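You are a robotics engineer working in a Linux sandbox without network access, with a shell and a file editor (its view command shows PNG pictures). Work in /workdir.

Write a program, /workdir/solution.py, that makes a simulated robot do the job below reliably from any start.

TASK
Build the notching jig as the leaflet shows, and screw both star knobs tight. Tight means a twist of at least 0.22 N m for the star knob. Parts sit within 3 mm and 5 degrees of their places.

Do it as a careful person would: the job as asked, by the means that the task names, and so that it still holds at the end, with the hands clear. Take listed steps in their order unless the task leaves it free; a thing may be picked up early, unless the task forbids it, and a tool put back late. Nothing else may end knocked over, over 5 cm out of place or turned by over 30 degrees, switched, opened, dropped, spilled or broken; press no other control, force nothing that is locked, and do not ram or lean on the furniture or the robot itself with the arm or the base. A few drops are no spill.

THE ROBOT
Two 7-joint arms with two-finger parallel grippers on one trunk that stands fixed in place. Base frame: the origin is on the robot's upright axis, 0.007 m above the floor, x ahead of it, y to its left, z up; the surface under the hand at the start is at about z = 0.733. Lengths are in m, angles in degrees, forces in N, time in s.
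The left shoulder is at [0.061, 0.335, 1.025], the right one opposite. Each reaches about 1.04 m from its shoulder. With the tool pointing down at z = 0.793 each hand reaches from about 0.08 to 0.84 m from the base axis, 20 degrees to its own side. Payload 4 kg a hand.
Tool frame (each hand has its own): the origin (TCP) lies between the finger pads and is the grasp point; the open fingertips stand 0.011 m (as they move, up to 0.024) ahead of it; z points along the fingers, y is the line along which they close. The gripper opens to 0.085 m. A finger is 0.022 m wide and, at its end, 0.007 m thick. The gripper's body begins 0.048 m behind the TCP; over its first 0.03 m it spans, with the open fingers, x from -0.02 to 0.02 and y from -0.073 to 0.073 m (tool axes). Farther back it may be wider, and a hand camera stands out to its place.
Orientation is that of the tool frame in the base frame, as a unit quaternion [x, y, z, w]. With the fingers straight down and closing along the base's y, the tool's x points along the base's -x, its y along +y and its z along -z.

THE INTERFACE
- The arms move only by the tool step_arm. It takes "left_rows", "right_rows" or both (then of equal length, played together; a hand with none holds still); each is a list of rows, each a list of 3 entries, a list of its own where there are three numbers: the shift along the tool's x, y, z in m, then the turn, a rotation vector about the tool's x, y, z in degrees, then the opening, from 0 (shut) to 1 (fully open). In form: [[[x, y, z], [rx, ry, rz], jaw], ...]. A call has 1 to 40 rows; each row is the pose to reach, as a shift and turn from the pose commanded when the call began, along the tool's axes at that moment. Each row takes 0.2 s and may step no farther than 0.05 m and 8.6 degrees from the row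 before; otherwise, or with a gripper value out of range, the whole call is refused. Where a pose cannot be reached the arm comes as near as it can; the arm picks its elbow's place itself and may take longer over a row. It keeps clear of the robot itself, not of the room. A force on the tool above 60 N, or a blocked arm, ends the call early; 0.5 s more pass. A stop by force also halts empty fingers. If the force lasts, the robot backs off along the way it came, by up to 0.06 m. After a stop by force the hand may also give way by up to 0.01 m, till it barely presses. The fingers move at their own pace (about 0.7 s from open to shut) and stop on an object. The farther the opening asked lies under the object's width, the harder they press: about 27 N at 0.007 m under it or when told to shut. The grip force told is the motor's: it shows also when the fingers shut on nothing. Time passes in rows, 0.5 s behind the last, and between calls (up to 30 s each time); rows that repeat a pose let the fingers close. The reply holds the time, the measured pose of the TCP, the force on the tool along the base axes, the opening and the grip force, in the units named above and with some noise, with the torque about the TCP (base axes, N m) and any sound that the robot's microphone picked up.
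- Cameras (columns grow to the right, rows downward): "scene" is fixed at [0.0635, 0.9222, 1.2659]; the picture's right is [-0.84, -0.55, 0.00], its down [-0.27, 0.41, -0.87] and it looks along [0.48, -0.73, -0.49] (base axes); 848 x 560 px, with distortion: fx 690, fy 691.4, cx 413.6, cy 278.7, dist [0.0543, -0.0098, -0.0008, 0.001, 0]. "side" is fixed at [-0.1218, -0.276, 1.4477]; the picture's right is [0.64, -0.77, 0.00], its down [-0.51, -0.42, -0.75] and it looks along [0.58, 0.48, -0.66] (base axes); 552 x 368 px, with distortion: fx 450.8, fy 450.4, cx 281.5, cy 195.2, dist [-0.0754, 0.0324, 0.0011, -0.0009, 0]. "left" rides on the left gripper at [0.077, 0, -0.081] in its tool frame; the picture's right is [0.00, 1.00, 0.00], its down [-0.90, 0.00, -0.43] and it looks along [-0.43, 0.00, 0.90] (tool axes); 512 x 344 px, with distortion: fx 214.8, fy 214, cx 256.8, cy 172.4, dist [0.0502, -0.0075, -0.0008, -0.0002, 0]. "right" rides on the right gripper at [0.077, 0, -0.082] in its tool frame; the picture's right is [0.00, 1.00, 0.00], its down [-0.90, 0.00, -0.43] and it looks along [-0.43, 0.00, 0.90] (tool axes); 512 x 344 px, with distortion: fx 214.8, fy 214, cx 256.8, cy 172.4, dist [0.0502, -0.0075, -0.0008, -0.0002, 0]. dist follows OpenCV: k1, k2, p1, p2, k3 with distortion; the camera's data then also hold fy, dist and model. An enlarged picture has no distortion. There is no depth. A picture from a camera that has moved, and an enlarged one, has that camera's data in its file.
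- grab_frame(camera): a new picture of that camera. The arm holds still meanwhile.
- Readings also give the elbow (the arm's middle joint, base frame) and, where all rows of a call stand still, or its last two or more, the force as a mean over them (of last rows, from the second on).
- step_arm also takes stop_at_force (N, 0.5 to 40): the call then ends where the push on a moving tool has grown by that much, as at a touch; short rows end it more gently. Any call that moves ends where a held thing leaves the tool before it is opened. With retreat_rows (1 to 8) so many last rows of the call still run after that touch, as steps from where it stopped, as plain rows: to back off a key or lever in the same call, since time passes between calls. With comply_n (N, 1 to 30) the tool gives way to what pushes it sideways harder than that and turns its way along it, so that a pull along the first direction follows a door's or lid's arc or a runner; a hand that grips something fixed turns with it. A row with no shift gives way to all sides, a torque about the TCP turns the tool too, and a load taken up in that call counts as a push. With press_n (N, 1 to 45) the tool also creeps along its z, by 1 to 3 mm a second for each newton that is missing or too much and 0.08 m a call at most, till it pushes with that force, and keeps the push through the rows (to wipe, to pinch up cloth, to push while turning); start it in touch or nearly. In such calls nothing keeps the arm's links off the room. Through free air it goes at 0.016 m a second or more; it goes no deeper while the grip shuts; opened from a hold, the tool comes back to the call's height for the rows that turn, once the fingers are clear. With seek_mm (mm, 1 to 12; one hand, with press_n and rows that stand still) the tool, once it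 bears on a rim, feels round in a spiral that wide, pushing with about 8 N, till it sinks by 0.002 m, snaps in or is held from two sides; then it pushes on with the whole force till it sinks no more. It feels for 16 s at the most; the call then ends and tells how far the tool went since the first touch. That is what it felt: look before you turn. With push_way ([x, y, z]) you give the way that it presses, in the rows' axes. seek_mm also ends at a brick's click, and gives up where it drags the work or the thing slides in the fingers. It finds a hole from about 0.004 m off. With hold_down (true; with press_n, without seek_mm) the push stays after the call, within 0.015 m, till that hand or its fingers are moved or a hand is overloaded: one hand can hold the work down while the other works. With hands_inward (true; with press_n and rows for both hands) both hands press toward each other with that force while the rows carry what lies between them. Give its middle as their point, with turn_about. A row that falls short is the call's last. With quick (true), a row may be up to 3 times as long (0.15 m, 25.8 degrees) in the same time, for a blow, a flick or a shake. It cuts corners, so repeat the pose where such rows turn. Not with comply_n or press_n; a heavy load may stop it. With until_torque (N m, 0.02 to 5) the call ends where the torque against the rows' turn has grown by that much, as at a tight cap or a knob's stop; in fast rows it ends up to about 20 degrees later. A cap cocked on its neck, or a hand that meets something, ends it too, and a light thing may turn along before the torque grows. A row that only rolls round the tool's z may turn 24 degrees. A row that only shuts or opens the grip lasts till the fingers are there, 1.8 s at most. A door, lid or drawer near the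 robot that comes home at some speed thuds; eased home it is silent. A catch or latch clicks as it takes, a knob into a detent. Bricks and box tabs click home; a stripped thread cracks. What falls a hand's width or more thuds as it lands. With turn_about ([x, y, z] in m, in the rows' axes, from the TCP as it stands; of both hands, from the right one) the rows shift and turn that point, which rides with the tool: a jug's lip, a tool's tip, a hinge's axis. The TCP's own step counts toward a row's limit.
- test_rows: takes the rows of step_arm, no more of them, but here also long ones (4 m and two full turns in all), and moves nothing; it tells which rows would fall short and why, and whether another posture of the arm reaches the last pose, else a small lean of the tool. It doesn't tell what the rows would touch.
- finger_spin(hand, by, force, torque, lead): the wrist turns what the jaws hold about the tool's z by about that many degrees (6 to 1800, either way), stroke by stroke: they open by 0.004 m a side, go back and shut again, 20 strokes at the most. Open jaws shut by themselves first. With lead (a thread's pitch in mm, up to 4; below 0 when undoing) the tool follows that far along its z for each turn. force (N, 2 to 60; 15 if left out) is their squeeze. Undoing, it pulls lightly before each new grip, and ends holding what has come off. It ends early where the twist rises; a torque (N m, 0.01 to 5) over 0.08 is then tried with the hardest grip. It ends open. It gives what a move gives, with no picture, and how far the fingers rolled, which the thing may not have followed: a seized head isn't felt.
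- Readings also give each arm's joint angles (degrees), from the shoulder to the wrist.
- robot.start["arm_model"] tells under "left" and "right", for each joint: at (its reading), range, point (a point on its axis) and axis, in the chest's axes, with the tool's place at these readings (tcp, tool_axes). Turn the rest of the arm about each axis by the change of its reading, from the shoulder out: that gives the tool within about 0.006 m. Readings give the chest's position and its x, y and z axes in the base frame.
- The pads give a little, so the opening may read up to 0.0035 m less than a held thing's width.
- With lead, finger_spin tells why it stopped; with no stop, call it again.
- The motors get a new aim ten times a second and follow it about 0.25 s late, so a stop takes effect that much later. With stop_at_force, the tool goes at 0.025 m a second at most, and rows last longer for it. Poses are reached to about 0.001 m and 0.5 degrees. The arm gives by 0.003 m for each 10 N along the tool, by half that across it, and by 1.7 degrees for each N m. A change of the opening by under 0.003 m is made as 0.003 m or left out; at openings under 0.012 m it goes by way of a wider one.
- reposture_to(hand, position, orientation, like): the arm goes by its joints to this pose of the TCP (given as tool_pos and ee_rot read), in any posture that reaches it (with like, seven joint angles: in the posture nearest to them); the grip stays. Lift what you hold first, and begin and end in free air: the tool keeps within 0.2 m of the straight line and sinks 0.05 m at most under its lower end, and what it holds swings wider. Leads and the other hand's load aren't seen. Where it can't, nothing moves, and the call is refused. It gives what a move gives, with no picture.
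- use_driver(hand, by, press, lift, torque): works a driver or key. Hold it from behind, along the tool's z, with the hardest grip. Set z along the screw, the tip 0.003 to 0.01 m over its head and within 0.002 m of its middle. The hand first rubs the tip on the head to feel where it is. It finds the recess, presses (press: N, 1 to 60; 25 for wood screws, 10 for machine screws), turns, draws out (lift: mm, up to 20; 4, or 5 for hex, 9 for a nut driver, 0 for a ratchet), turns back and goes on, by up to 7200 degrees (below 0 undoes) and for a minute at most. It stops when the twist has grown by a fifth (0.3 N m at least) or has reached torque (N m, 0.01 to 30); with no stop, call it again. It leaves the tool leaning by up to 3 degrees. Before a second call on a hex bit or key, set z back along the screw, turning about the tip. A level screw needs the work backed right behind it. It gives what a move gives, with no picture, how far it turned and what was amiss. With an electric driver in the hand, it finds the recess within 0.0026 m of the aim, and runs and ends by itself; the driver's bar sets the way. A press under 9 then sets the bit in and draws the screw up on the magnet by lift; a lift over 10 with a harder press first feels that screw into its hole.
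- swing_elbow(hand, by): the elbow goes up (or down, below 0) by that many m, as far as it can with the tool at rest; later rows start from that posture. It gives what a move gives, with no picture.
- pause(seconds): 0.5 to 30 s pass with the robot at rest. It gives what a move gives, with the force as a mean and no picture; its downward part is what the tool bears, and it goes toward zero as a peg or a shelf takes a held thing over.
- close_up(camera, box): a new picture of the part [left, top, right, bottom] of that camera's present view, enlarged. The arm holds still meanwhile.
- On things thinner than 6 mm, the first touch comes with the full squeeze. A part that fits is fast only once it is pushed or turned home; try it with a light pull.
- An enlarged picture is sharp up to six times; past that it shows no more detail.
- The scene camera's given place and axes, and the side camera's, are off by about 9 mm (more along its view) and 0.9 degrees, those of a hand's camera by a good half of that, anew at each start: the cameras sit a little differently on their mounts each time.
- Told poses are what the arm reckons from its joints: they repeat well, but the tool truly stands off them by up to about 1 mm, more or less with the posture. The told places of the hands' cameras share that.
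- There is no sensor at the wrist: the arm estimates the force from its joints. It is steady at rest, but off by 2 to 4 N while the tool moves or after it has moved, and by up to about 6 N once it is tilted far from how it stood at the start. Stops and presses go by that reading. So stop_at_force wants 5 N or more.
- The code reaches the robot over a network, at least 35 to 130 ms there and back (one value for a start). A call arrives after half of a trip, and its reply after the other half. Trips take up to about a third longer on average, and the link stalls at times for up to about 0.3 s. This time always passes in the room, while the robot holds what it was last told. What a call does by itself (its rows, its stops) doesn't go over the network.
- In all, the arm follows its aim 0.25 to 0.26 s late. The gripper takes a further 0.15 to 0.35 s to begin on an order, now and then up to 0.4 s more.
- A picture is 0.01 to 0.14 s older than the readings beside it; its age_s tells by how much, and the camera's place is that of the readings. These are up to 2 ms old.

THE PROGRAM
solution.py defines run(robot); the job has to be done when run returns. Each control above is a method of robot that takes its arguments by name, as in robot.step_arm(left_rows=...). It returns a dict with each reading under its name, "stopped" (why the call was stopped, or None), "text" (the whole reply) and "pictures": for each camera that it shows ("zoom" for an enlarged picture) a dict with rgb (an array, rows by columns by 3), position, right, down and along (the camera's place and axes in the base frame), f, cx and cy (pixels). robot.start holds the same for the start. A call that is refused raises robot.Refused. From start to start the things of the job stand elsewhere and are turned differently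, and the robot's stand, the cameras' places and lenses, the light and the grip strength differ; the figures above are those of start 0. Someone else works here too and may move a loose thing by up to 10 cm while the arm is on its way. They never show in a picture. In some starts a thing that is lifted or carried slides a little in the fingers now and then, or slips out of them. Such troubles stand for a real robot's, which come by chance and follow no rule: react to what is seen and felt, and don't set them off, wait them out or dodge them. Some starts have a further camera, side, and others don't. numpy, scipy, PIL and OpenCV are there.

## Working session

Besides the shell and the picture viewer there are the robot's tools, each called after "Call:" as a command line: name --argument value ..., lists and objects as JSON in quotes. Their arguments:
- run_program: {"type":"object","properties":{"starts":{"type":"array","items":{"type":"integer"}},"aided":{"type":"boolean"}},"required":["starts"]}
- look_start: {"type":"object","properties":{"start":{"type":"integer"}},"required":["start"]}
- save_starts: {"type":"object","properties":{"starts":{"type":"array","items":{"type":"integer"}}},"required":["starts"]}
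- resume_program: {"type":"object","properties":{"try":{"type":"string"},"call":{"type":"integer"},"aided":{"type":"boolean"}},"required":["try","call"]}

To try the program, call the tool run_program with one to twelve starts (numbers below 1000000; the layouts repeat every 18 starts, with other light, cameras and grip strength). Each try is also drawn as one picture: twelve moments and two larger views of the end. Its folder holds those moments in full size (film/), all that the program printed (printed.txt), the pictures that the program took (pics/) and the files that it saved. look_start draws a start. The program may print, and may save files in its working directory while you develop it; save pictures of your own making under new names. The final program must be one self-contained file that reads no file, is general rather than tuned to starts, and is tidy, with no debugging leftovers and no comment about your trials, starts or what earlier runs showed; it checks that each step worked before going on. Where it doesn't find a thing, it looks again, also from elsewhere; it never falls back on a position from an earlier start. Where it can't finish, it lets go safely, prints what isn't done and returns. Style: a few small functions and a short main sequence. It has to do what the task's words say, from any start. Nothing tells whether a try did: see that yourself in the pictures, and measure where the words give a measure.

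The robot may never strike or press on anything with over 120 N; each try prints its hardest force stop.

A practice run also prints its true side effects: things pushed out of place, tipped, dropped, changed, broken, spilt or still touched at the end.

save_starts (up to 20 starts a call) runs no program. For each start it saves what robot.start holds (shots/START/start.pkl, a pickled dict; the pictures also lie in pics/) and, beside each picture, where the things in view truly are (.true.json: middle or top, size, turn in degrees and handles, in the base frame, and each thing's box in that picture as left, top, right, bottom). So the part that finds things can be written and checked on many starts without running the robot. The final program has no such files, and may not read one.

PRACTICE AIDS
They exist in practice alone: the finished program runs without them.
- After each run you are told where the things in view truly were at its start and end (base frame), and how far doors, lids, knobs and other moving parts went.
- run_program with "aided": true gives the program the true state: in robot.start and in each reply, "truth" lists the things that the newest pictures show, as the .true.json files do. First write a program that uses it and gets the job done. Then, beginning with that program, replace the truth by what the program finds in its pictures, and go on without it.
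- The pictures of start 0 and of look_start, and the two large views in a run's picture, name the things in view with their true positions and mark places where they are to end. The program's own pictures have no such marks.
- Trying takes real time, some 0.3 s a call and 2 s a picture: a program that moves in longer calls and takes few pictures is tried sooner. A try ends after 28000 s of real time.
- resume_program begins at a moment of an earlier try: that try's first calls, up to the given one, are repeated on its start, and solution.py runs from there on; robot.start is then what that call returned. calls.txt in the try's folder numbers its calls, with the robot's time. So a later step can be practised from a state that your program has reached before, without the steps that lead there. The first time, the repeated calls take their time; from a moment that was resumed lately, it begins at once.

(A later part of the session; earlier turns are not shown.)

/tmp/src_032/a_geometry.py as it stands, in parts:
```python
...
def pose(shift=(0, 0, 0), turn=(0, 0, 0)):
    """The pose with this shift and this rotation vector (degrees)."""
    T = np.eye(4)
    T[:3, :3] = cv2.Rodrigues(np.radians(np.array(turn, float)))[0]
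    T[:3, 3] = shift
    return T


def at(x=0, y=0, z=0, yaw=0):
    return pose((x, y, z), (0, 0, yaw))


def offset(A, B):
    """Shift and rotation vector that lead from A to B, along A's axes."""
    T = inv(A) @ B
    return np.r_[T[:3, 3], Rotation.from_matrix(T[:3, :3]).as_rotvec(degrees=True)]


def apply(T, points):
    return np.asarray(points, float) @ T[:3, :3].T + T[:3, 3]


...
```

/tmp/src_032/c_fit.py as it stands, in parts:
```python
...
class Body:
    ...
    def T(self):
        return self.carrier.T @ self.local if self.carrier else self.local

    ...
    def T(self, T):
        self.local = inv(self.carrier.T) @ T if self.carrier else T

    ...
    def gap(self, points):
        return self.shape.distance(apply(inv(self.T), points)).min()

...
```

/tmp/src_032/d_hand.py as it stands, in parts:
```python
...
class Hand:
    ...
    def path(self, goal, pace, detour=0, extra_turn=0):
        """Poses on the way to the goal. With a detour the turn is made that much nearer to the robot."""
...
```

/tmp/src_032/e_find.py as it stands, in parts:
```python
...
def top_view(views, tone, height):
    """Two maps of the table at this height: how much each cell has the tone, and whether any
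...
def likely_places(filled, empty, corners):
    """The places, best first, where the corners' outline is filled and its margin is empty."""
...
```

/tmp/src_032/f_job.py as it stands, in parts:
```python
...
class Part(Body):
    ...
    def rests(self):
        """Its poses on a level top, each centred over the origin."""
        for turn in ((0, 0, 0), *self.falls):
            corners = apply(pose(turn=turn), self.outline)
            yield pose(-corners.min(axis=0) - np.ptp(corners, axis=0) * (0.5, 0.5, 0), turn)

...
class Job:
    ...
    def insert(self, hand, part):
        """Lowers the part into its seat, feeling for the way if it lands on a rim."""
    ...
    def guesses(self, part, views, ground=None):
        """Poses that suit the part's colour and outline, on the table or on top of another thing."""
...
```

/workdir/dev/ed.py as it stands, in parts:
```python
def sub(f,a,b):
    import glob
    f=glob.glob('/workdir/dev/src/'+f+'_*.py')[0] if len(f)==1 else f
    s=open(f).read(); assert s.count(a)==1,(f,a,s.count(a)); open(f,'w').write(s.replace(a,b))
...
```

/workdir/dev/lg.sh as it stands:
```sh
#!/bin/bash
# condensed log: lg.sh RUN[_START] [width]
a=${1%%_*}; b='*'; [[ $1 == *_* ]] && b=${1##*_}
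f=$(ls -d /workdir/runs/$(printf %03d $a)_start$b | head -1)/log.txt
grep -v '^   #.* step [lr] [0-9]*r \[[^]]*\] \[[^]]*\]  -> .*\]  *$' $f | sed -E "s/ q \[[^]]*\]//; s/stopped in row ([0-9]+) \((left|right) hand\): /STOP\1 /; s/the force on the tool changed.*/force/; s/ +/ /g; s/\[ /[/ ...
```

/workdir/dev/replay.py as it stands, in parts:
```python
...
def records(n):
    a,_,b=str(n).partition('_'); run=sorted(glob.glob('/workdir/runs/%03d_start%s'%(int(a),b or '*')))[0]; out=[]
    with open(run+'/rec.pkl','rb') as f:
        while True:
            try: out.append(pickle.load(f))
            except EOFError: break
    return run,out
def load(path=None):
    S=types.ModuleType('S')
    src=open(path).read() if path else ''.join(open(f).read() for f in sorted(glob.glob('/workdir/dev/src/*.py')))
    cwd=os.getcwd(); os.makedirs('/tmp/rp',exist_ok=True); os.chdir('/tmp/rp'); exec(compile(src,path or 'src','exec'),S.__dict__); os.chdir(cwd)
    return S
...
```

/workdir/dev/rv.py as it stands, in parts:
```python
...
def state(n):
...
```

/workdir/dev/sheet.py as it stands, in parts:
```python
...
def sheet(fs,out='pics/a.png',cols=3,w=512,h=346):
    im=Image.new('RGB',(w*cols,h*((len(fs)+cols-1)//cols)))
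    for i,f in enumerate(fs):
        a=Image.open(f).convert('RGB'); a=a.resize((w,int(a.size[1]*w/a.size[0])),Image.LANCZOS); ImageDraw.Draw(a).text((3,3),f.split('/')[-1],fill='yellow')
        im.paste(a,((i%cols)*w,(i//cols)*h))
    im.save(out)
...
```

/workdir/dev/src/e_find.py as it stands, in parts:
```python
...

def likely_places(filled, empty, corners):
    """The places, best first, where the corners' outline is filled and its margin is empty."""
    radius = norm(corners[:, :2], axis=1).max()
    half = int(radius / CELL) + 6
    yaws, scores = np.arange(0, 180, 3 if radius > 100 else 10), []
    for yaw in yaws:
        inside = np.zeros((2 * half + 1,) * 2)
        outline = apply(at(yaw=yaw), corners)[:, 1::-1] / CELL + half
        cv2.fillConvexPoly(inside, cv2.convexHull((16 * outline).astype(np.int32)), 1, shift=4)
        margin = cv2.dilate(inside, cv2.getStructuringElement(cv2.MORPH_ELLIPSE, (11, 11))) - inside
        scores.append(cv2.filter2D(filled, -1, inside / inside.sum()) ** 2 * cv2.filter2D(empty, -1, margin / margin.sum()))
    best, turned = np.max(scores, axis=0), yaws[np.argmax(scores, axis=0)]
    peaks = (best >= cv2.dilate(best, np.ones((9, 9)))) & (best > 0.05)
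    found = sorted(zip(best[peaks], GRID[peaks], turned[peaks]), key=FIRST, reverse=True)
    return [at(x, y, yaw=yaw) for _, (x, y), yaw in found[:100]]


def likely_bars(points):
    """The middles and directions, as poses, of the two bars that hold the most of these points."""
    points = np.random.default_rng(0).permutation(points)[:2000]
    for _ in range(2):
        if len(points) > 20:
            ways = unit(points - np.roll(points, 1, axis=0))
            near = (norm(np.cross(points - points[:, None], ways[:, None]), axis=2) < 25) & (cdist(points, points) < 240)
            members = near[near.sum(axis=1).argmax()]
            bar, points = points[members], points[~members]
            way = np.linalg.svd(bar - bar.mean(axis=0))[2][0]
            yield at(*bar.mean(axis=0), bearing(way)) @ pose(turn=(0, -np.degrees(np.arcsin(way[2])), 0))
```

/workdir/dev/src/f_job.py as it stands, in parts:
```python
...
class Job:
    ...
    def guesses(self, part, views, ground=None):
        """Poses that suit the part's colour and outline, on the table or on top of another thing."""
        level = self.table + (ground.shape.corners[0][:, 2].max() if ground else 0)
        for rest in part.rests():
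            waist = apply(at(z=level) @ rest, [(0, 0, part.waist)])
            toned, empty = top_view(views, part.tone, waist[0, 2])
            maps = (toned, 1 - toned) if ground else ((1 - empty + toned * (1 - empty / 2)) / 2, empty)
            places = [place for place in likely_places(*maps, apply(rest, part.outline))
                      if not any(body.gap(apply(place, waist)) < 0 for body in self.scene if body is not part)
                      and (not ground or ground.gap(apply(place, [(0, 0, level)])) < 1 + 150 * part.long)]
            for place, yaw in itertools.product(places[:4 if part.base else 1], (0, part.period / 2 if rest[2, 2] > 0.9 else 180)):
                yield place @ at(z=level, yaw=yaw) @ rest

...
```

```bash
cd /workdir; cat > /tmp/t2.py <<'E'
import sys; sys.path.insert(0,'/workdir/dev')
from replay import *
np.set_printoptions(precision=2,suppress=True,linewidth=200)
S=load(); from scipy.spatial.transform import Rotation as Ro
def P(r,s): return S.pose(1000*np.array(r[s+'_tool_pos']),Ro.from_quat(r[s+'_ee_rot']).as_rotvec(degrees=True))
out=[]
for n in ('28','30','32','33','34','35','38','39','41','42'):
    run,recs=records('32_'+n); last={}
    for i,(name,kw,r) in enumerate(recs):
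        for s in('left','right'):
            if s+'_rows' in kw and s in last:
                rows=kw[s+'_rows']; a=np.r_[1000*np.array(rows[-1][0]),rows[-1][1]]
                out.append((int(n),i,len(rows),len(kw),a,S.offset(last[s],P(r,s)),r['stopped']))
            if s+'_tool_pos' in r: last[s]=P(r,s)
pickle.dump(out,open('/tmp/moves.pkl','wb'))
sm=[o for o in out if o[2]==3 and o[3]==1 and 0.05<abs(o[4]).max()<1.5]
A=np.array([o[4] for o in sm]); G=np.array([o[5] for o in sm]); print(len(A))
for k in range(6):
    g=(A[:,k]@G[:,k])/(A[:,k]@A[:,k]); print(k,'gain',round(g,2),'ask sd',A[:,k].std().round(2),'res',(G[:,k]-g*A[:,k]).std().round(2),'err',(G[:,k]-A[:,k]).std().round(2))
for o in sm[40:75]: print(o[0],o[1],o[4],o[5]-o[4])
E
python3 /tmp/t2.py
```

```text
473
0 gain 1.32 ask sd 0.49 res 0.36 err 0.39
1 gain 1.39 ask sd 0.48 res 0.37 err 0.41
2 gain 1.34 ask sd 0.42 res 0.39 err 0.42
3 gain 1.31 ask sd 0.2 res 0.18 err 0.19
4 gain 1.31 ask sd 0.2 res 0.17 err 0.18
5 gain 1.12 ask sd 0.27 res 0.19 err 0.19
28 546 [-0.1  -0.46  0.28 -0.07  0.18 -0.03] [ 0.16 -0.24  0.12 -0.29  0.45  0.03]
28 547 [-0.16  0.24 -0.12  0.29 -0.45 -0.03] [ 0.36 -0.22  0.23  0.07 -0.18 -0.54]
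28 548 [-0.36  0.22 -0.22 -0.07  0.18  0.54] [-0.77  0.07  0.31 -0.02 -0.11  0.03]
28 549 [ 0.77 -0.07 -0.31  0.02  0.11 -0.03] [ 0.29 -0.43 -0.78 -0.02 -0.11  0.03]
28 550 [-0.29  0.43  0.78  0.02  0.11 -0.03] [0.38 0.68 0.22 0.21 0.31 0.03]
28 551 [-0.38 -0.68 -0.22 -0.21 -0.31 -0.03] [-0.34 -0.29  0.42  0.07 -0.18  0.03]
28 564 [ 0.87 -0.15 -0.04  0.   -0.14 -0.14] [ 0.02  0.41 -0.46 -0.    0.14 -0.33]
28 578 [-0.03  0.52  0.81  0.17 -0.1   0.04] [ 0.28 -0.09 -0.11 -0.17  0.1  -0.04]
30 53 [-0.15 -0.66 -0.43  0.21 -0.24 -0.16] [ 0.28 -0.19 -0.77 -0.07 -0.21 -0.  ]
30 66 [ 0.03  0.47  0.36 -0.02 -0.1   0.03] [ 0.07 -0.43  0.44  0.02  0.1  -0.03]
30 77 [ 0.03  0.8   0.58 -0.28 -0.08  0.1 ] [ 0.2   0.22  0.01 -0.28 -0.06 -0.22]
30 78 [ 0.55 -0.31  0.18  0.32  0.34  0.26] [ 0.43  0.59 -0.28  0.25 -0.09  0.31]
30 79 [-0.44 -0.58  0.28 -0.25  0.09 -0.32] [-0.27 -0.87  0.62 -0.22  0.13 -0.03]
30 80 [ 0.26  0.87 -0.62  0.22 -0.13  0.03] [ 0.47  0.09 -0.28 -0.22  0.13 -0.03]
30 94 [-0.21 -0.31 -0.42 -0.05 -0.02  0.05] [ 0.26  0.   -0.48  0.05  0.02  0.42]
30 95 [-0.25 -0.22  0.42 -0.1  -0.03 -0.42] [-0.84 -0.31  0.08  0.07  0.15 -0.05]
30 96 [ 0.83  0.32 -0.08 -0.07 -0.15  0.05] [-0.02  0.31 -0.52  0.1   0.03 -0.05]
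30 111 [ 0.8  -0.31  0.38  0.23  0.31 -0.03] [ 0.19 -0.14  0.21  0.07  0.18  0.18]
30 124 [ 0.51 -0.52 -0.33 -0.09 -0.4  -0.36] [ 0.1   0.07  0.54  0.02 -0.21 -0.11]
30 125 [ 0.25  0.06  0.02 -0.02  0.57  0.03] [ 0.43  0.57 -0.22  0.06  0.16 -0.04]
30 126 [-0.43 -0.57  0.22 -0.06 -0.16  0.03] [-0.33 -0.11 -0.32  0.06  0.16 -0.03]
30 141 [ 0.45 -0.53  0.56  0.28  0.17  0.02] [ 0.44  0.4   0.34 -0.04  0.23 -0.02]
30 142 [-0.44 -0.4  -0.34  0.04 -0.23  0.02] [-0.25 -0.58 -0.06  0.08 -0.17 -0.02]
30 143 [ 0.25  0.58  0.06 -0.08  0.17  0.02] [ 0.22  0.44  0.74  0.04 -0.27 -0.02]
30 156 [ 0.01 -0.62  0.21 -0.08 -0.04  0.22] [ 0.76 -0.12 -0.61 -0.31 -0.28  0.25]
30 157 [-0.2  -0.09  0.62  0.28  0.49 -0.24] [-0.32 -0.47 -0.52 -0.    0.39 -0.12]
30 158 [ 0.31  0.48  0.52  0.   -0.39  0.12] [-0.87  0.26  0.67  0.34 -0.12 -0.12]
30 159 [ 0.86 -0.27 -0.68 -0.34  0.12  0.12] [ 0.47 -0.01 -0.52 -0.08 -0.33 -0.12]
30 160 [-0.46  0.01  0.53  0.08  0.33  0.12] [ 0.6  -0.06  0.47 -0.43  0.18  0.35]
30 161 [-0.6   0.07 -0.48  0.43 -0.18 -0.35] [-0.65  0.03 -0.22  0.34 -0.12 -0.12]
30 162 [ 0.65 -0.03  0.22 -0.34  0.12  0.12] [ 0.13  0.72 -0.13 -0.01  0.39 -0.12]
30 163 [-0.14 -0.72  0.12  0.   -0.39  0.12] [ 0.07 -1.07  0.78 -0.11 -0.22 -0.12]
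30 164 [-0.08  1.07 -0.78  0.11  0.22  0.12] [-0.4   0.69 -0.22  0.32 -0.01  0.35]
30 165 [ 0.4  -0.69  0.23 -0.32  0.01 -0.35] [ 0.47 -0.02 -0.42 -0.43  0.18 -0.12]
30 178 [ 0.36  0.27  0.12 -0.18 -0.12  1.12] [ 0.44  0.51 -0.32 -0.23 -0.18 -0.09]
```

```bash
cd /workdir; cat > /tmp/t3.py <<'E'
import pickle,numpy as np
np.set_printoptions(precision=2,suppress=True,linewidth=200)
out=pickle.load(open('/tmp/moves.pkl','rb'))
small=lambda o:o[2]==3 and o[3]==1 and 0.05<abs(o[4]).max()<3
desc=lambda o:o[3]==2 and o[6] is None and abs(o[4][3:]).max()<0.01 and o[4][2]>5
d=lambda o:o[5]-o[4]
for nm,f in (('small',small),('descent',desc)):
    P=np.array([(d(a),d(b)) for a,b in zip(out,out[1:]) if small(a) and f(b)])
    print(nm,len(P),'corr',np.array([np.corrcoef(P[:,0,k],P[:,1,k])[0,1] for k in range(6)]),'sd',P[:,1].std(axis=0),'mean',P[:,1].mean(axis=0))
# descent error against the last landing vs. against the mean of the landings
E=[]
for i,o in enumerate(out):
    if desc(o) and all(small(out[i-k]) for k in (1,2,3)):
        e=np.cumsum([np.zeros(6)]+[d(out[i-k]) for k in (3,2,1,0)],axis=0)
        E.append((e[4]-e[3]+d(out[i-1]),e[4]-e[:4].mean(axis=0)))
E=np.array(E); print(len(E),'now',np.sqrt((E[:,0]**2).mean(0)),'mean',np.sqrt((E[:,1]**2).mean(0)))
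E
python3 /tmp/t3.py
```

```text
small 284 corr [-0.33 -0.32  0.37 -0.3  -0.31 -0.33] sd [0.42 0.46 0.63 0.2  0.18 0.19] mean [ 0.03 -0.07 -0.12  0.01  0.01  0.01]
descent 105 corr [-0.31 -0.26 -0.27 -0.35 -0.44 -0.21] sd [0.32 0.33 1.02 0.08 0.1  0.09] mean [-0.06 -0.02 -0.32  0.02 -0.01 -0.01]
52 now [0.36 0.36 1.35 0.18 0.13 0.2 ] mean [0.32 0.32 1.36 0.13 0.11 0.14]
```

```bash
cd /workdir; dev/lg.sh 32_28 150 | awk '/^MOUNT/{exit} {print}' | grep -v "tried star knob 6" | tail -22; cat > /tmp/t4.py <<'E'
import sys; sys.path.insert(0,'/workdir/dev')
from rv import *
job,recs,view=state('32_28')
idx=[i for i,r in enumerate(recs) if r[0]=='close_up'][:8]
V=[view(i) for i in idx]
t,e=S.top_view(V,S.DARK,job.table+19)
i,j=(653-120)//2,(189+480)//2
crop=lambda m:cv2.resize(np.dstack([m[i-60:i+60,j-89:j+89]]*3)[::-1,::-1]*255,(512,344),interpolation=0).clip(0,255).astype(np.uint8)
ims=[crop(t),crop(e)]+[v.rgb.clip(0,255).astype(np.uint8) for v in (V[2],V[3],V[6],V[7])]
vis.sheet(ims)
E
python3 /tmp/t4.py
```

```text
 fit [deck] 4 r2 q=0.94 [0.01 -0.01 0.08 0.01 -0. -0.05] [0.15 0.13 -0.05 0.02 -0.04 0.04] @ [480.48 294.19 740.18] -83.2
SEARCH [leaflet] call 44
 tried leaflet 2 0.64[810. 304. 740.][0. -0. 1.] 0.18[808. 307. 740.][0. -0. 1.]
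SEARCH [washer holder] call 44
SEARCH [bridge] call 44
 tried bridge 16 0.85[514. 584. 740.][0. 0. 1.] 0.51[336. 393. 749.][0. 1. -0.]
SEARCH [stop block] call 44
 tried stop block 32 0.88[641. 253. 740.][-0. -0. 1.] 0.65[641. 253. 788.][0. -0. -1.]
SEARCH [star knob] call 44
 tried star knob 32 0.85[493. -87. 740.][-0. -0. 1.] 0.85[493. -87. 740.][-0. -0. 1.]
SEARCH [star knob] call 44
 tried star knob 32 0.37[324. 522. 747.][0.85 -0.03 0.53] 0.34[299. 529. 748.][0.82 -0.02 0.57]
INSPECT [star knob] call 44
 #50 t=128.8 repo l -> [330.2 499.6 1060.2] F [0.7, -0.8, -0.6] Tz -0.25 w 85.2 0.0 
 #55 t=142.3 repo r -> [329.4 -499.7 1059.8] F [0.3, 2.2, -2.1] Tz 0.07 w 85.2 0.2 
SEARCH [fence] call 59
 tried fence 24 0.89[326. 392. 740.][0. -0. 1.] 0.78[326. 392. 740.][0. 0. 1.]
 tried fence 42 0.44[356. 395. 770.][0. 1. 0.] 0.40[330. 393. 760.][-0. -0. 1.]
INSPECT [fence] call 59
 tried fence 8 0.84[326. 393. 740.][0. -0. 1.] 0.72[326. 393. 740.][0. 0. 1.]
SEARCH [index block] call 63
 tried index block 24 0.84[416. 78. 740.][0. -0. 1.] 0.43[656. 208. 760.][-1. 0. 0.]Traceback (most recent call last):
  File "/tmp/t4.py", line 10, in <module>
    vis.sheet(ims)
    ~~~~~~~~~^^^^^
  File "/workdir/dev/vis.py", line 27, in sheet
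    a[(i//cols)*h:(i//cols)*h+im.shape[0],(i%cols)*w:(i%cols)*w+im.shape[1]]=im[:h,:w]
    ~^^^^^^^^^^^^^^^^^^^^^^^^^^^^^^^^^^^^^^^^^^^^^^^^^^^^^^^^^^^^^^^^^^^^^^^
ValueError: could not broadcast input array from shape (344,512,3) into shape (346,512,3)
```

```bash
cd /workdir; sed -i 's/(512,344)/(512,346)/' /tmp/t4.py; python3 /tmp/t4.py
```

```text
(no output)
```

View /workdir/pics/a.png

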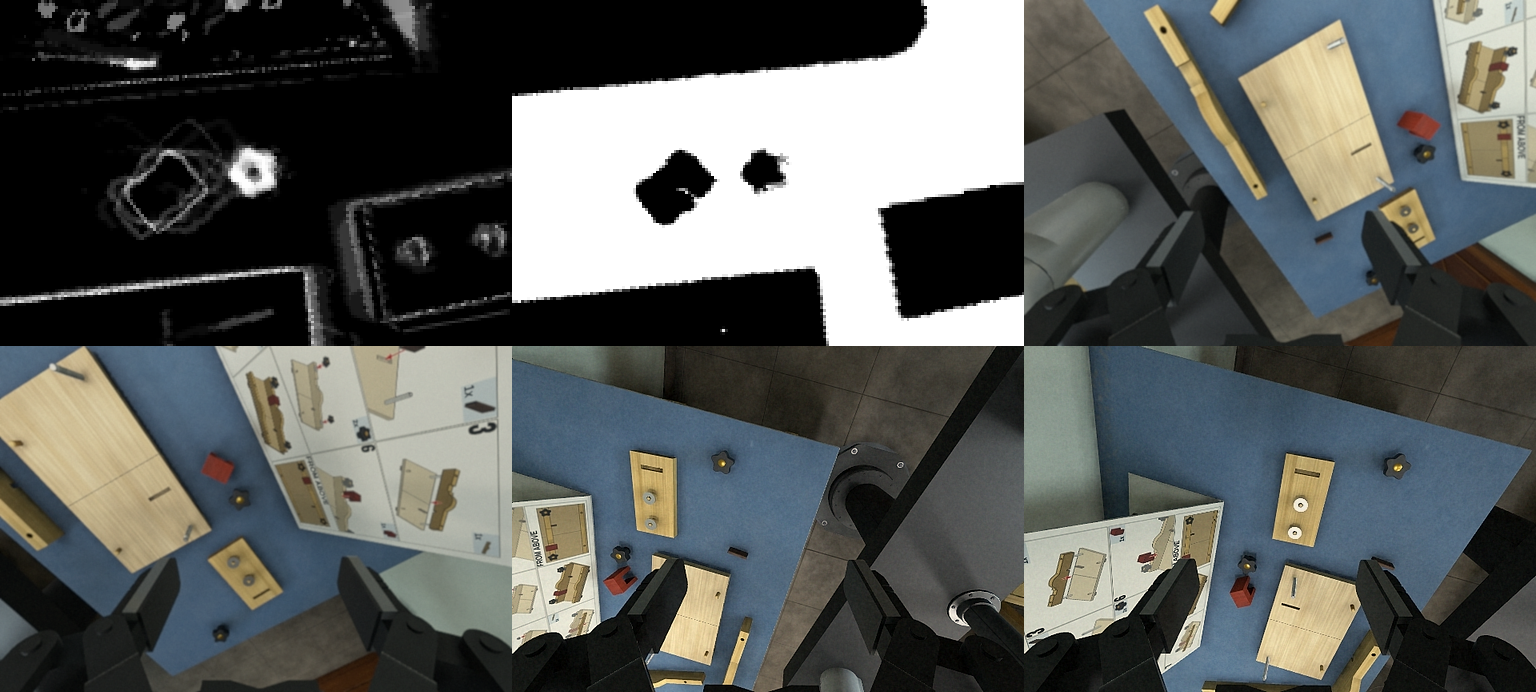

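```bash
cd /workdir; cat > /tmp/t5.py <<'E'
import sys; sys.path.insert(0,'/workdir/dev')
from rv import *
job,recs,view=state('32_28')
idx=[i for i,r in enumerate(recs) if r[0]=='close_up'][:8]
V=[view(i) for i in idx]
part=job.knobs[0]; rest=next(part.rests())
toned,empty=S.top_view(V,S.DARK,job.table+19)
P=S.likely_places((1 - empty + toned * (1 - empty / 2)) / 2, empty, S.apply(rest,part.outline))
print(len(P)); print([p[:2,3] for p in P[:12]])
print([T[:3,3] for T in job.guesses(part,V)][:8:2])
filled=(1 - empty + toned * (1 - empty / 2)) / 2
corners=S.apply(rest,part.outline); half=int(20/2)+6; sc=[]
for yaw in range(0,180,10):
    inside = np.zeros((2 * half + 1,) * 2)
    outline = S.apply(S.at(yaw=yaw), corners)[:, 1::-1] / 2 + half
    cv2.fillConvexPoly(inside, cv2.convexHull((16 * outline).astype(np.int32)), 1, shift=4)
    margin = cv2.dilate(inside, cv2.getStructuringElement(cv2.MORPH_ELLIPSE, (11, 11))) - inside
    sc.append(cv2.filter2D(filled, -1, inside / inside.sum()) ** 2 * cv2.filter2D(empty, -1, margin / margin.sum()))
b=np.max(sc,0); print([round(b[int(p[0,3]-120)//2,int(p[1,3]+480)//2],2) for p in P[:12]])
im=lambda m:np.dstack([m]*3)[::-1,::-1].clip(0,1)*255
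vis.sheet([im(m).astype(np.uint8) for m in (filled,empty)],cols=2)
E
python3 /tmp/t5.py
```

```text
100
[array([494., -86.]), array([316., 526.]), array([ 476., -182.]), array([ 428., -188.]), array([ 644., -162.]), array([ 592., -168.]), array([ 408., -190.]), array([ 684., -158.]), array([240., 458.]), array([ 520., -176.]), array([ 624., -164.]), array([ 556., -172.])]
[array([ 477.38, -182.5 ,  740.18]), array([ 429.38, -188.5 ,  740.18]), array([ 645.38, -162.5 ,  740.18]), array([ 593.38, -168.5 ,  740.18])]
[np.float64(0.31), np.float64(0.3), np.float64(0.3), np.float64(0.29), np.float64(0.29), np.float64(0.29), np.float64(0.29), np.float64(0.29), np.float64(0.29), np.float64(0.29), np.float64(0.29), np.float64(0.29)]
```

View /workdir/pics/a.png

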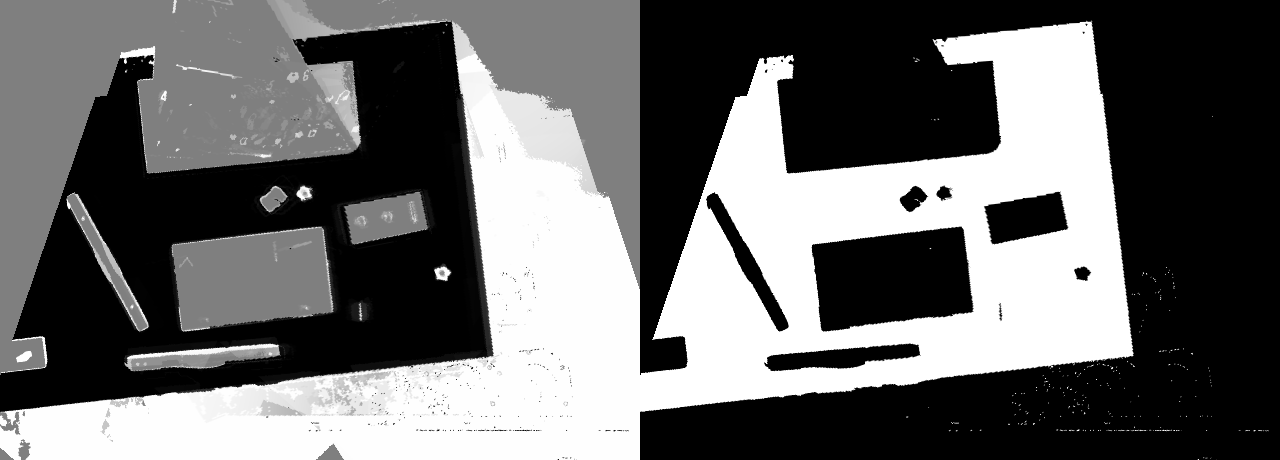

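```bash
cd /workdir; cat dev/ed.py dev/truth.py; ls shots/3 shots/3/pics; python3 - <<'E'
import sys; sys.path.insert(0,'dev')
from ed import *
sub('e','''def likely_places(''','''def table_top(empty):
    """The cells within the table's outline."""
    cells = cv2.findNonZero(cv2.erode((empty > 0.5).astype(np.uint8), np.ones((5, 5))))
    return 1 if cells is None else cv2.fillConvexPoly(np.zeros(empty.shape), cv2.convexHull(cells), 1)


def likely_places(''')
sub('e','np.linalg.svd(bar - bar.mean(axis=0))','np.linalg.svd(bar - bar.mean(axis=0), full_matrices=False)')
sub('f','''            maps = (toned, 1 - toned)''','''            toned *= 1 if part.long else table_top(empty)
            maps = (toned, 1 - toned)''')
E
cat > dev/ranks.py <<'E'
"""ranks.py RUN_START...: rank of the true place of each part among the colour candidates of the first survey, and its score against the best false one"""
import sys,json; sys.path.insert(0,'/workdir/dev')
from rv import *
for n in sys.argv[1:]:
    job,recs,view=state(n); V=[view(i) for i in [i for i,r in enumerate(recs) if r[0]=='close_up'][:8]]
    truth={}
    for f in glob.glob('/workdir/shots/%d/pics/*.true.json'%(int(n.split('_')[1])%18)):
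        d=json.load(open(f))
        for t in (d if isinstance(d,list) else d['things']): truth.setdefault(t['name'],set()).add(tuple(np.round(t.get('middle',t.get('top'))[:2],3)))
    for p in job.steps: p.T=None
    out=[]
    for part,name in ((job.index,'dark index block'),(job.knobs[0],'star knob'),(job.stop,'stop block'),(job.fence,'notched fence'),(job.bridge,'low bridge')):
        got=[]; so=sorted
        S.sorted=lambda x,**k:(got.append(so(x,**k)),got[-1])[1]
        next(job.guesses(part,V),None); del S.sorted
        c=[(s,p) for s,p,_ in got[0] if not any(b.gap(np.array([[*p,job.table+part.waist]]))<0 for b in job.scene)]
        tp=1000*np.array(list(truth.get(name,[(0,0)])))
        hit=[np.linalg.norm(tp-p,axis=1).min()<(40 if part.long else 15) for s,p in c]
        out.append(f"{part.name[:5]} {[k for k,h in enumerate(hit) if h][:len(tp)]} {[round(float(s),2) for (s,p),h in zip(c,hit) if h][:len(tp)]}/{max([s for (s,p),h in zip(c,hit) if not h],default=0):.2f}")
    print(n,' | '.join(out),flush=True)
E
(python3 dev/ranks.py 32_28 32_30 32_32 32_33 32_34 32_35 32_38 32_39 32_41 32_42 > /tmp/r1.txt 2>&1 & python3 dev/ranks.py 24_18 24_19 24_20 24_22 24_25 24_26 24_27 24_29 24_31 > /tmp/r2.txt 2>&1; wait); cat /tmp/r1.txt /tmp/r2.txt
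```

```text
def sub(f,a,b):
    import glob
    f=glob.glob('/workdir/dev/src/'+f+'_*.py')[0] if len(f)==1 else f
    s=open(f).read(); assert s.count(a)==1,(f,a,s.count(a)); open(f,'w').write(s.replace(a,b))
def cut(f,a,b,new):
    import glob
    f=glob.glob('/workdir/dev/src/'+f+'_*.py')[0]; s=open(f).read(); i=s.index(a); j=s.index(b,i); open(f,'w').write(s[:i]+new+s[j:])
def from_truth(job, things):
    fix = {'dark index block': at(yaw=90), 'star knob': at(-1.5)}
    slots = {'jig deck': [job.deck], 'low bridge': [job.bridge], 'dark index block': [job.index], 'notched fence': [job.fence], 'stop block': [job.stop],
             'washer': job.washers, 'star knob': job.knobs, 'washer holder': [job.holder], 'leaflet': [job.leaflet]}
    for name, parts in slots.items():
        seen = {tuple(t['centre']): t for t in things if t['name'] == name}.values()
        Ts = [at(t['centre'][0] * 1000, t['centre'][1] * 1000, t['foot_top_z'][0] * 1000, t['yaw']) @ fix.get(name, np.eye(4)) for t in seen]
        if any(t['tilt'] > 20 for t in seen) and name != 'leaflet': raise SystemError(f'{name} tipped')
        Ts = [T for T in Ts if not any(p.mounted and norm((p.T - T)[:3, 3]) < 15 for p in parts)]
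        for p, T in zip([p for p in parts if not p.mounted], Ts):
            p.T = T
shots/3:
pics
start.pkl

shots/3/pics:
000_left.json
000_left.png
000_left.true.json
000_right.json
000_right.png
000_right.true.json
000_scene.json
000_scene.png
000_scene.true.json
000_side.json
000_side.png
000_side.true.json
Traceback (most recent call last):
  File "/workdir/dev/ranks.py", line 9, in <module>
    for t in (d if isinstance(d,list) else d['things']): truth.setdefault(t['name'],set()).add(tuple(np.round(t.get('middle',t.get('top'))[:2],3)))
                                                                                                              ~~~~~~~~~~~~~~~~~~~~~~~~~~~~^^^^
TypeError: 'NoneType' object is not subscriptable
Traceback (most recent call last):
  File "/workdir/dev/ranks.py", line 9, in <module>
    for t in (d if isinstance(d,list) else d['things']): truth.setdefault(t['name'],set()).add(tuple(np.round(t.get('middle',t.get('top'))[:2],3)))
                                                                                                              ~~~~~~~~~~~~~~~~~~~~~~~~~~~~^^^^
TypeError: 'NoneType' object is not subscriptable
```

```bash
cd /workdir; sed -i "s/t.get('middle',t.get('top'))/t['centre']/" dev/ranks.py; (python3 dev/ranks.py 32_28 32_30 32_32 32_33 32_34 32_35 32_38 32_39 32_41 32_42 > /tmp/r1.txt 2>&1 & python3 dev/ranks.py 24_18 24_19 24_20 24_22 24_25 24_26 24_27 24_29 24_31 > /tmp/r2.txt 2>&1; wait); cat /tmp/r1.txt /tmp/r2.txt
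```

```text
32_28 index [0] [0.57]/0.47 | star  [0, 3] [0.31, 0.27]/0.30 | stop  [0] [0.73]/0.16 | fence [1] [0.52]/0.64 | bridg [0] [0.58]/0.48
32_30 index [0] [0.8]/0.36 | star  [0, 1] [0.44, 0.41]/0.32 | stop  [0] [0.78]/0.17 | fence [1] [0.55]/0.67 | bridg [0] [0.61]/0.51
32_32 index [0] [0.6]/0.38 | star  [0, 1] [0.39, 0.37]/0.31 | stop  [0] [0.73]/0.17 | fence [1] [0.42]/0.44 | bridg [0] [0.49]/0.39
32_33 index [0] [0.58]/0.39 | star  [0, 1] [0.43, 0.38]/0.34 | stop  [0] [0.72]/0.16 | fence [1] [0.36]/0.56 | bridg [0] [0.53]/0.39
32_34 index [0] [0.63]/0.46 | star  [0, 1] [0.39, 0.31]/0.27 | stop  [0] [0.82]/0.15 | fence [0] [0.36]/0.22 | bridg [1] [0.26]/0.39
32_35 index [0] [0.8]/0.42 | star  [0, 1] [0.48, 0.46]/0.32 | stop  [0] [0.77]/0.18 | fence [1] [0.64]/0.71 | bridg [0] [0.69]/0.63
32_38 index [0] [0.68]/0.44 | star  [0, 1] [0.33, 0.31]/0.30 | stop  [0] [0.82]/0.15 | fence [1] [0.55]/0.58 | bridg [0] [0.63]/0.53
32_39 index [0] [0.72]/0.41 | star  [0, 1] [0.48, 0.39]/0.30 | stop  [0] [0.78]/0.17 | fence [1] [0.31]/0.34 | bridg [0] [0.33]/0.30
32_41 index [0] [0.7]/0.42 | star  [3, 4] [0.33, 0.32]/0.33 | stop  [0] [0.77]/0.16 | fence [1] [0.54]/0.62 | bridg [0] [0.67]/0.56
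32_42 index [0] [0.65]/0.40 | star  [0, 1] [0.47, 0.42]/0.32 | stop  [0] [0.65]/0.16 | fence [1] [0.54]/0.69 | bridg [0] [0.64]/0.56
24_18 index [0] [0.72]/0.43 | star  [0, 1] [0.46, 0.41]/0.28 | stop  [0] [0.72]/0.18 | fence [0] [0.7]/0.65 | bridg [0] [0.66]/0.65
24_19 index [0] [0.73]/0.38 | star  [0, 1] [0.42, 0.39]/0.33 | stop  [0] [0.66]/0.18 | fence [1] [0.61]/0.65 | bridg [0] [0.71]/0.51
24_20 index [0] [0.66]/0.44 | star  [0, 1] [0.35, 0.32]/0.30 | stop  [0] [0.79]/0.15 | fence [1] [0.52]/0.59 | bridg [0] [0.62]/0.49
24_22 index [0] [0.72]/0.42 | star  [0, 1] [0.53, 0.47]/0.34 | stop  [0] [0.67]/0.18 | fence [0] [0.49]/0.48 | bridg [0] [0.54]/0.40
24_25 index [0] [0.62]/0.46 | star  [0, 3] [0.37, 0.35]/0.36 | stop  [0] [0.69]/0.17 | fence [1] [0.58]/0.67 | bridg [0] [0.61]/0.61
24_26 index [0] [0.74]/0.39 | star  [0, 1] [0.47, 0.41]/0.31 | stop  [0] [0.77]/0.17 | fence [1] [0.6]/0.62 | bridg [0] [0.62]/0.49
24_27 index [0] [0.75]/0.42 | star  [0, 1] [0.45, 0.38]/0.38 | stop  [0] [0.73]/0.14 | fence [0] [0.7]/0.65 | bridg [1] [0.62]/0.63
24_29 index [0] [0.52]/0.39 | star  [0, 1] [0.38, 0.37]/0.34 | stop  [0] [0.75]/0.16 | fence [1] [0.5]/0.67 | bridg [0] [0.68]/0.53
24_31 index [0] [0.74]/0.44 | star  [0, 3] [0.45, 0.33]/0.39 | stop  [0] [0.68]/0.19 | fence [1] [0.45]/0.63 | bridg [0] [0.68]/0.43
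```

```bash
cd /workdir; cat > /tmp/t6.py <<'E'
import sys,json; sys.path.insert(0,'/workdir/dev')
from rv import *
res={}
for n in sys.argv[1:]:
    job,recs,view=state(n); V=[view(i) for i in [i for i,r in enumerate(recs) if r[0]=='close_up'][:8]]
    for part,true in ((job.index,[job.index]),(job.knobs[0],job.knobs),(job.stop,[job.stop])):
        tp=np.array([p.T[:2,3] if p.T is not None else (653,189) for p in true])
        t,e=S.top_view(V,part.tone,job.table+part.waist); t*=S.table_top(e); rest=next(part.rests())
        for nm,f,m in (('now',(1-e+t*(1-e/2))/2,e),('t',t,e),('te',t*(1-e/2),e),('q',(1-e)/4+t*(1-e/2)*.75,e),('tt',t,e*(1-t))):
            got=[]; so=sorted
            S.sorted=lambda x,**k:(got.append(so(x,**k)),got[-1])[1]
            S.likely_places(f,m,S.apply(rest,part.outline)); del S.sorted
            for ex,sc in (('',(job.deck,job.holder,job.leaflet)),('+long',(job.deck,job.holder,job.leaflet,job.fence,job.bridge))):
                c=[(s,p) for s,p,_ in got[0][:60] if not any(b.gap(np.array([[*p,job.table+part.waist]]))<0 for b in sc if b.T is not None)]
                d=np.array([np.linalg.norm(tp-p,axis=1) for s,p in c]); s=np.array([s for s,p in c])
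                res.setdefault((part.name,nm+ex),[]).append(min(s[d[:,k]<15].max(initial=0) for k in range(len(tp)))/s[d.min(1)>25].max(initial=0.05))
for k,v in res.items(): print(k,np.sort(v)[:5],np.median(v).round(2))
E
python3 /tmp/t6.py 32_28 32_30 32_32 32_33 32_34 32_35 32_38 32_39 32_41 32_42 24_18 24_19 24_20 24_22 24_25 24_26 24_27 24_29 24_31
```

```text
('index block', 'now') [1.22 1.34 1.35 1.37 1.48] 1.67
('index block', 'now+long') [1.36 1.37 1.48 1.58 1.62] 1.94
('index block', 't') [1.47 1.64 1.65 1.7  1.78] 1.85
('index block', 't+long') [1.64 1.65 1.68 1.7  1.81] 1.92
('index block', 'te') [1.36 1.43 1.55 1.57 1.6 ] 1.8
('index block', 'te+long') [1.43 1.76 1.78 1.79 1.84] 2.58
('index block', 'q') [1.29 1.4  1.44 1.46 1.55] 1.73
('index block', 'q+long') [1.4  1.58 1.62 1.68 1.8 ] 2.13
('index block', 'tt') [1.33 1.53 1.72 1.72 1.84] 1.91
('index block', 'tt+long') [1.53 1.7  1.84 1.88 1.89] 2.04
('star knob', 'now') [0.85 0.9  0.97 0.97 1.02] 1.13
('star knob', 'now+long') [1.39 1.43 1.44 1.48 1.52] 1.72
('star knob', 't') [1.23 1.36 1.63 2.12 2.13] 2.67
('star knob', 't+long') [1.36 2.29 2.61 2.67 2.83] 3.11
('star knob', 'te') [1.18 1.37 1.75 1.83 1.85] 2.8
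('star knob', 'te+long') [2.69 2.97 3.1  3.3  3.59] 3.99
('star knob', 'q') [1.1  1.15 1.19 1.3  1.34] 1.74
('star knob', 'q+long') [2.08 2.12 2.14 2.41 2.45] 2.71
('star knob', 'tt') [1.5  1.82 1.97 2.32 2.34] 2.8
('star knob', 'tt+long') [1.5  2.34 2.77 2.8  2.83] 3.26
('stop block', 'now') [3.64 3.71 3.76 3.98 4.  ] 4.56
('stop block', 'now+long') [3.81 4.13 4.17 4.68 5.11] 5.38
('stop block', 't') [12.31 12.74 12.77 12.87 12.94] 14.28
('stop block', 't+long') [12.31 12.74 12.77 12.87 12.94] 14.28
('stop block', 'te') [12.3  12.73 12.74 12.79 12.92] 14.28
('stop block', 'te+long') [12.3  12.73 12.74 12.79 12.92] 14.28
('stop block', 'q') [12.82 12.85 13.   13.1  13.35] 14.44
('stop block', 'q+long') [12.82 12.85 13.   13.15 13.35] 14.44
('stop block', 'tt') [10.05 10.07 10.22 10.89 10.94] 12.11
('stop block', 'tt+long') [10.05 10.07 10.22 10.89 10.94] 12.11
```

```bash
cd /workdir; dev/lg.sh 32_32 220 | awk '/^MOUNT .stop/{c++} c==1' | grep -v "tried.* 6 " | head -40; for d in runs/032_* runs/024_*; do echo -n "$(basename $d) "; awk '/^CHECK_SEAT/{on=1; next} /^[A-Z]/{on=0} on && /fit/ && !/deck/ {match($0,/q=[0-9.]+/); printf "%s:%s ", substr($2,3,4), substr($0,RSTART+3,RLENGTH-3)}' $d/log.txt; echo; done
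```

```text
MOUNT [stop block] call 437
 plan 0.12 right [-0. -0. -46.13 -0. 0. -90.] 0.0
PICK [stop block] call 437
 fit [stop block] 1 r4 q=0.87 [0.11 0.69 0.07 0. 0.02 0.34] @ [427.54 -111.82 743.47] 109.13
 fit [stop block] 1 r2 q=0.91 [-0.01 0.24 0.06 -0.01 0.02 0.18] @ [427.32 -111.91 743.54] 109.31
 #444 t=873.3 step r 14r [0.01 -0.02 37.66] [-0. -0. 0.] {stop_at_force: 8} -> [427. -111.5 789.6] F [0.3, -2.5, 1.5] Tz -0.08 w 53.2 0.2 
 fit [stop block] 1 r2 q=0.92 [0.12 0.29 0.04 0.04 0.02 0.33] @ [427. -111.9 743.57] 109.67
PRESENT [right, stop block] call 447
 held stop block 0.88
 fit [deck] 2 r6 q=0.71 [-5.12 0.3 0. 0.01 -0.01 -0.36] @ [550.04 64.27 743.87] 175.25
 fit [fence] 2 r6 q=0.75 [3.83 -0.17 -0.01 0. 0. 0.07] @ [541.54 6.84 763.9] 175.33
 held stop block 0.87
 fit [deck] 2 r2 q=0.54 [-0.29 -0.04 0. 0. -0. -0.08] @ [550.33 64.28 743.87] 175.17
 fit [fence] 2 r2 q=0.80 [0.38 0.12 -0.05 0. -0.02 0.07] @ [541.37 6.78 763.86] 175.32
INSERT [right, stop block] call 455
 #456 t=889.5 step r 31r [0.28 0.34 43.51] [-0. -0. 0.] {stop_at_force: 8} -> [609.1 0.8 821.2] F [0.9, -2.0, -1.1] Tz 0.05 w 40.3 30.8 STOP29 force
 #457 t=907.1 step r 6r [-0. 0. 0.] [0. 0. 0.] {press_n: 7, seek_mm: 2} -> [608.6 1.6 813.5] F [2.2, 1.6, 5.8] Tz -0.06 w 40.9 30.6 {the right tool went since the first touch: [-0.0005, 0.0007, -0.0002]}
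CHECK_SEAT [right, stop block] call 459
 fit [deck] 2 r4 q=0.93 [3.93 -0.2 0.03 0.01 0. 0.1] @ [546.44 64.81 743.91] 175.27
 fit [stop block] 2 r2 q=0.96 [0. -3.3 -0.06 0.01 0.02 -1.14] @ [608.64 1.58 767.87] 84.27
TROUBLE the stop block does not sit in its place 461
RECOVER [] call 461
TAKE_STOCK [] call 466
SURVEY [] call 466
 #475 t=938.6 repo l -> [330.2 500.1 1059.9] F [1.2, 0.8, -0.8] Tz -0.17 w 85.1 0.0 
 tried deck 1 0.70[547. 66. 744.][0. 0. 1.]
SEARCH [deck] call 483
 tried deck 3 0.70[547. 66. 744.][0. 0. 1.] 0.60[547. 68. 736.][-0. -0. 1.]
032_start28 inde:.80 fenc:.87 fenc:.90 wash:.90 wash:.87 star:.83 star:.89 stop:.88 brid:.77 brid:.73 
032_start30 inde:.84 fenc:.79 fenc:.80 wash:.94 wash:.91 star:.93 star:.89 stop:.89 brid:.89 brid:.82 
032_start32 inde:.82 fenc:.85 fenc:.86 wash:.91 wash:.85 star:.80 star:.88 stop:.96 stop:.94 brid:.79 brid:.77 
032_start33 inde:.84 fenc:.87 fenc:.82 wash:.93 wash:.89 star:.90 star:.86 stop:.85 brid:.81 brid:.81 
032_start34 inde:.82 fenc:.48 fenc:.34 
032_start35 inde:.92 fenc:.86 fenc:.87 wash:.90 wash:.91 star:.92 star:.91 stop:.94 brid:.83 brid:.82 
032_start38 inde:.87 fenc:.90 fenc:.91 wash:.91 wash:.91 star:.82 star:.82 stop:.91 brid:.80 brid:.76 
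032_start39 inde:.79 fenc:.87 fenc:.85 wash:.90 wash:.87 star:.81 star:.83 stop:.86 brid:.77 brid:.61 
032_start41 inde:.85 fenc:.91 fenc:.88 wash:.93 wash:.95 star:.90 star:.89 
032_start42 inde:.84 fenc:.89 fenc:.88 wash:.92 wash:.90 star:.86 star:.94 stop:.87 brid:.83 brid:.83 
024_start18 inde:.93 fenc:.84 wash:.90 wash:.91 star:.92 star:.96 stop:.88 brid:.94 
024_start19 inde:.88 fenc:.93 wash:.89 wash:.84 star:.94 star:.77 stop:.95 brid:.80 
024_start20 inde:.84 fenc:.93 wash:.91 wash:.91 star:.87 star:.89 stop:.93 brid:.76 
024_start21 inde:.88 fenc:.91 wash:.89 wash:.87 star:.89 star:.88 stop:.93 brid:.91 
024_start22 inde:.91 fenc:.89 wash:.95 wash:.92 star:.82 star:.90 stop:.93 brid:.79 
024_start23 inde:.93 fenc:.86 wash:.93 wash:.94 star:.90 star:.89 stop:.94 brid:.86 
024_start24 inde:.90 fenc:.89 wash:.92 wash:.88 star:.90 star:.91 stop:.89 brid:.73 
024_start25 inde:.84 fenc:.90 wash:.91 wash:.83 star:.89 star:.89 stop:.95 
024_start26 inde:.85 fenc:.89 wash:.93 wash:.91 star:.86 star:.91 stop:.95 
024_start27 inde:.91 fenc:.94 wash:.92 wash:.94 star:.92 star:.88 stop:.95 brid:.91 
024_start29 inde:.89 fenc:.92 wash:.88 wash:.90 star:.81 star:.88 stop:.86 brid:.75 
024_start31 inde:.89 fenc:.96 wash:.93 wash:.87 star:.90 star:.79 stop:.91 brid:.87 
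```

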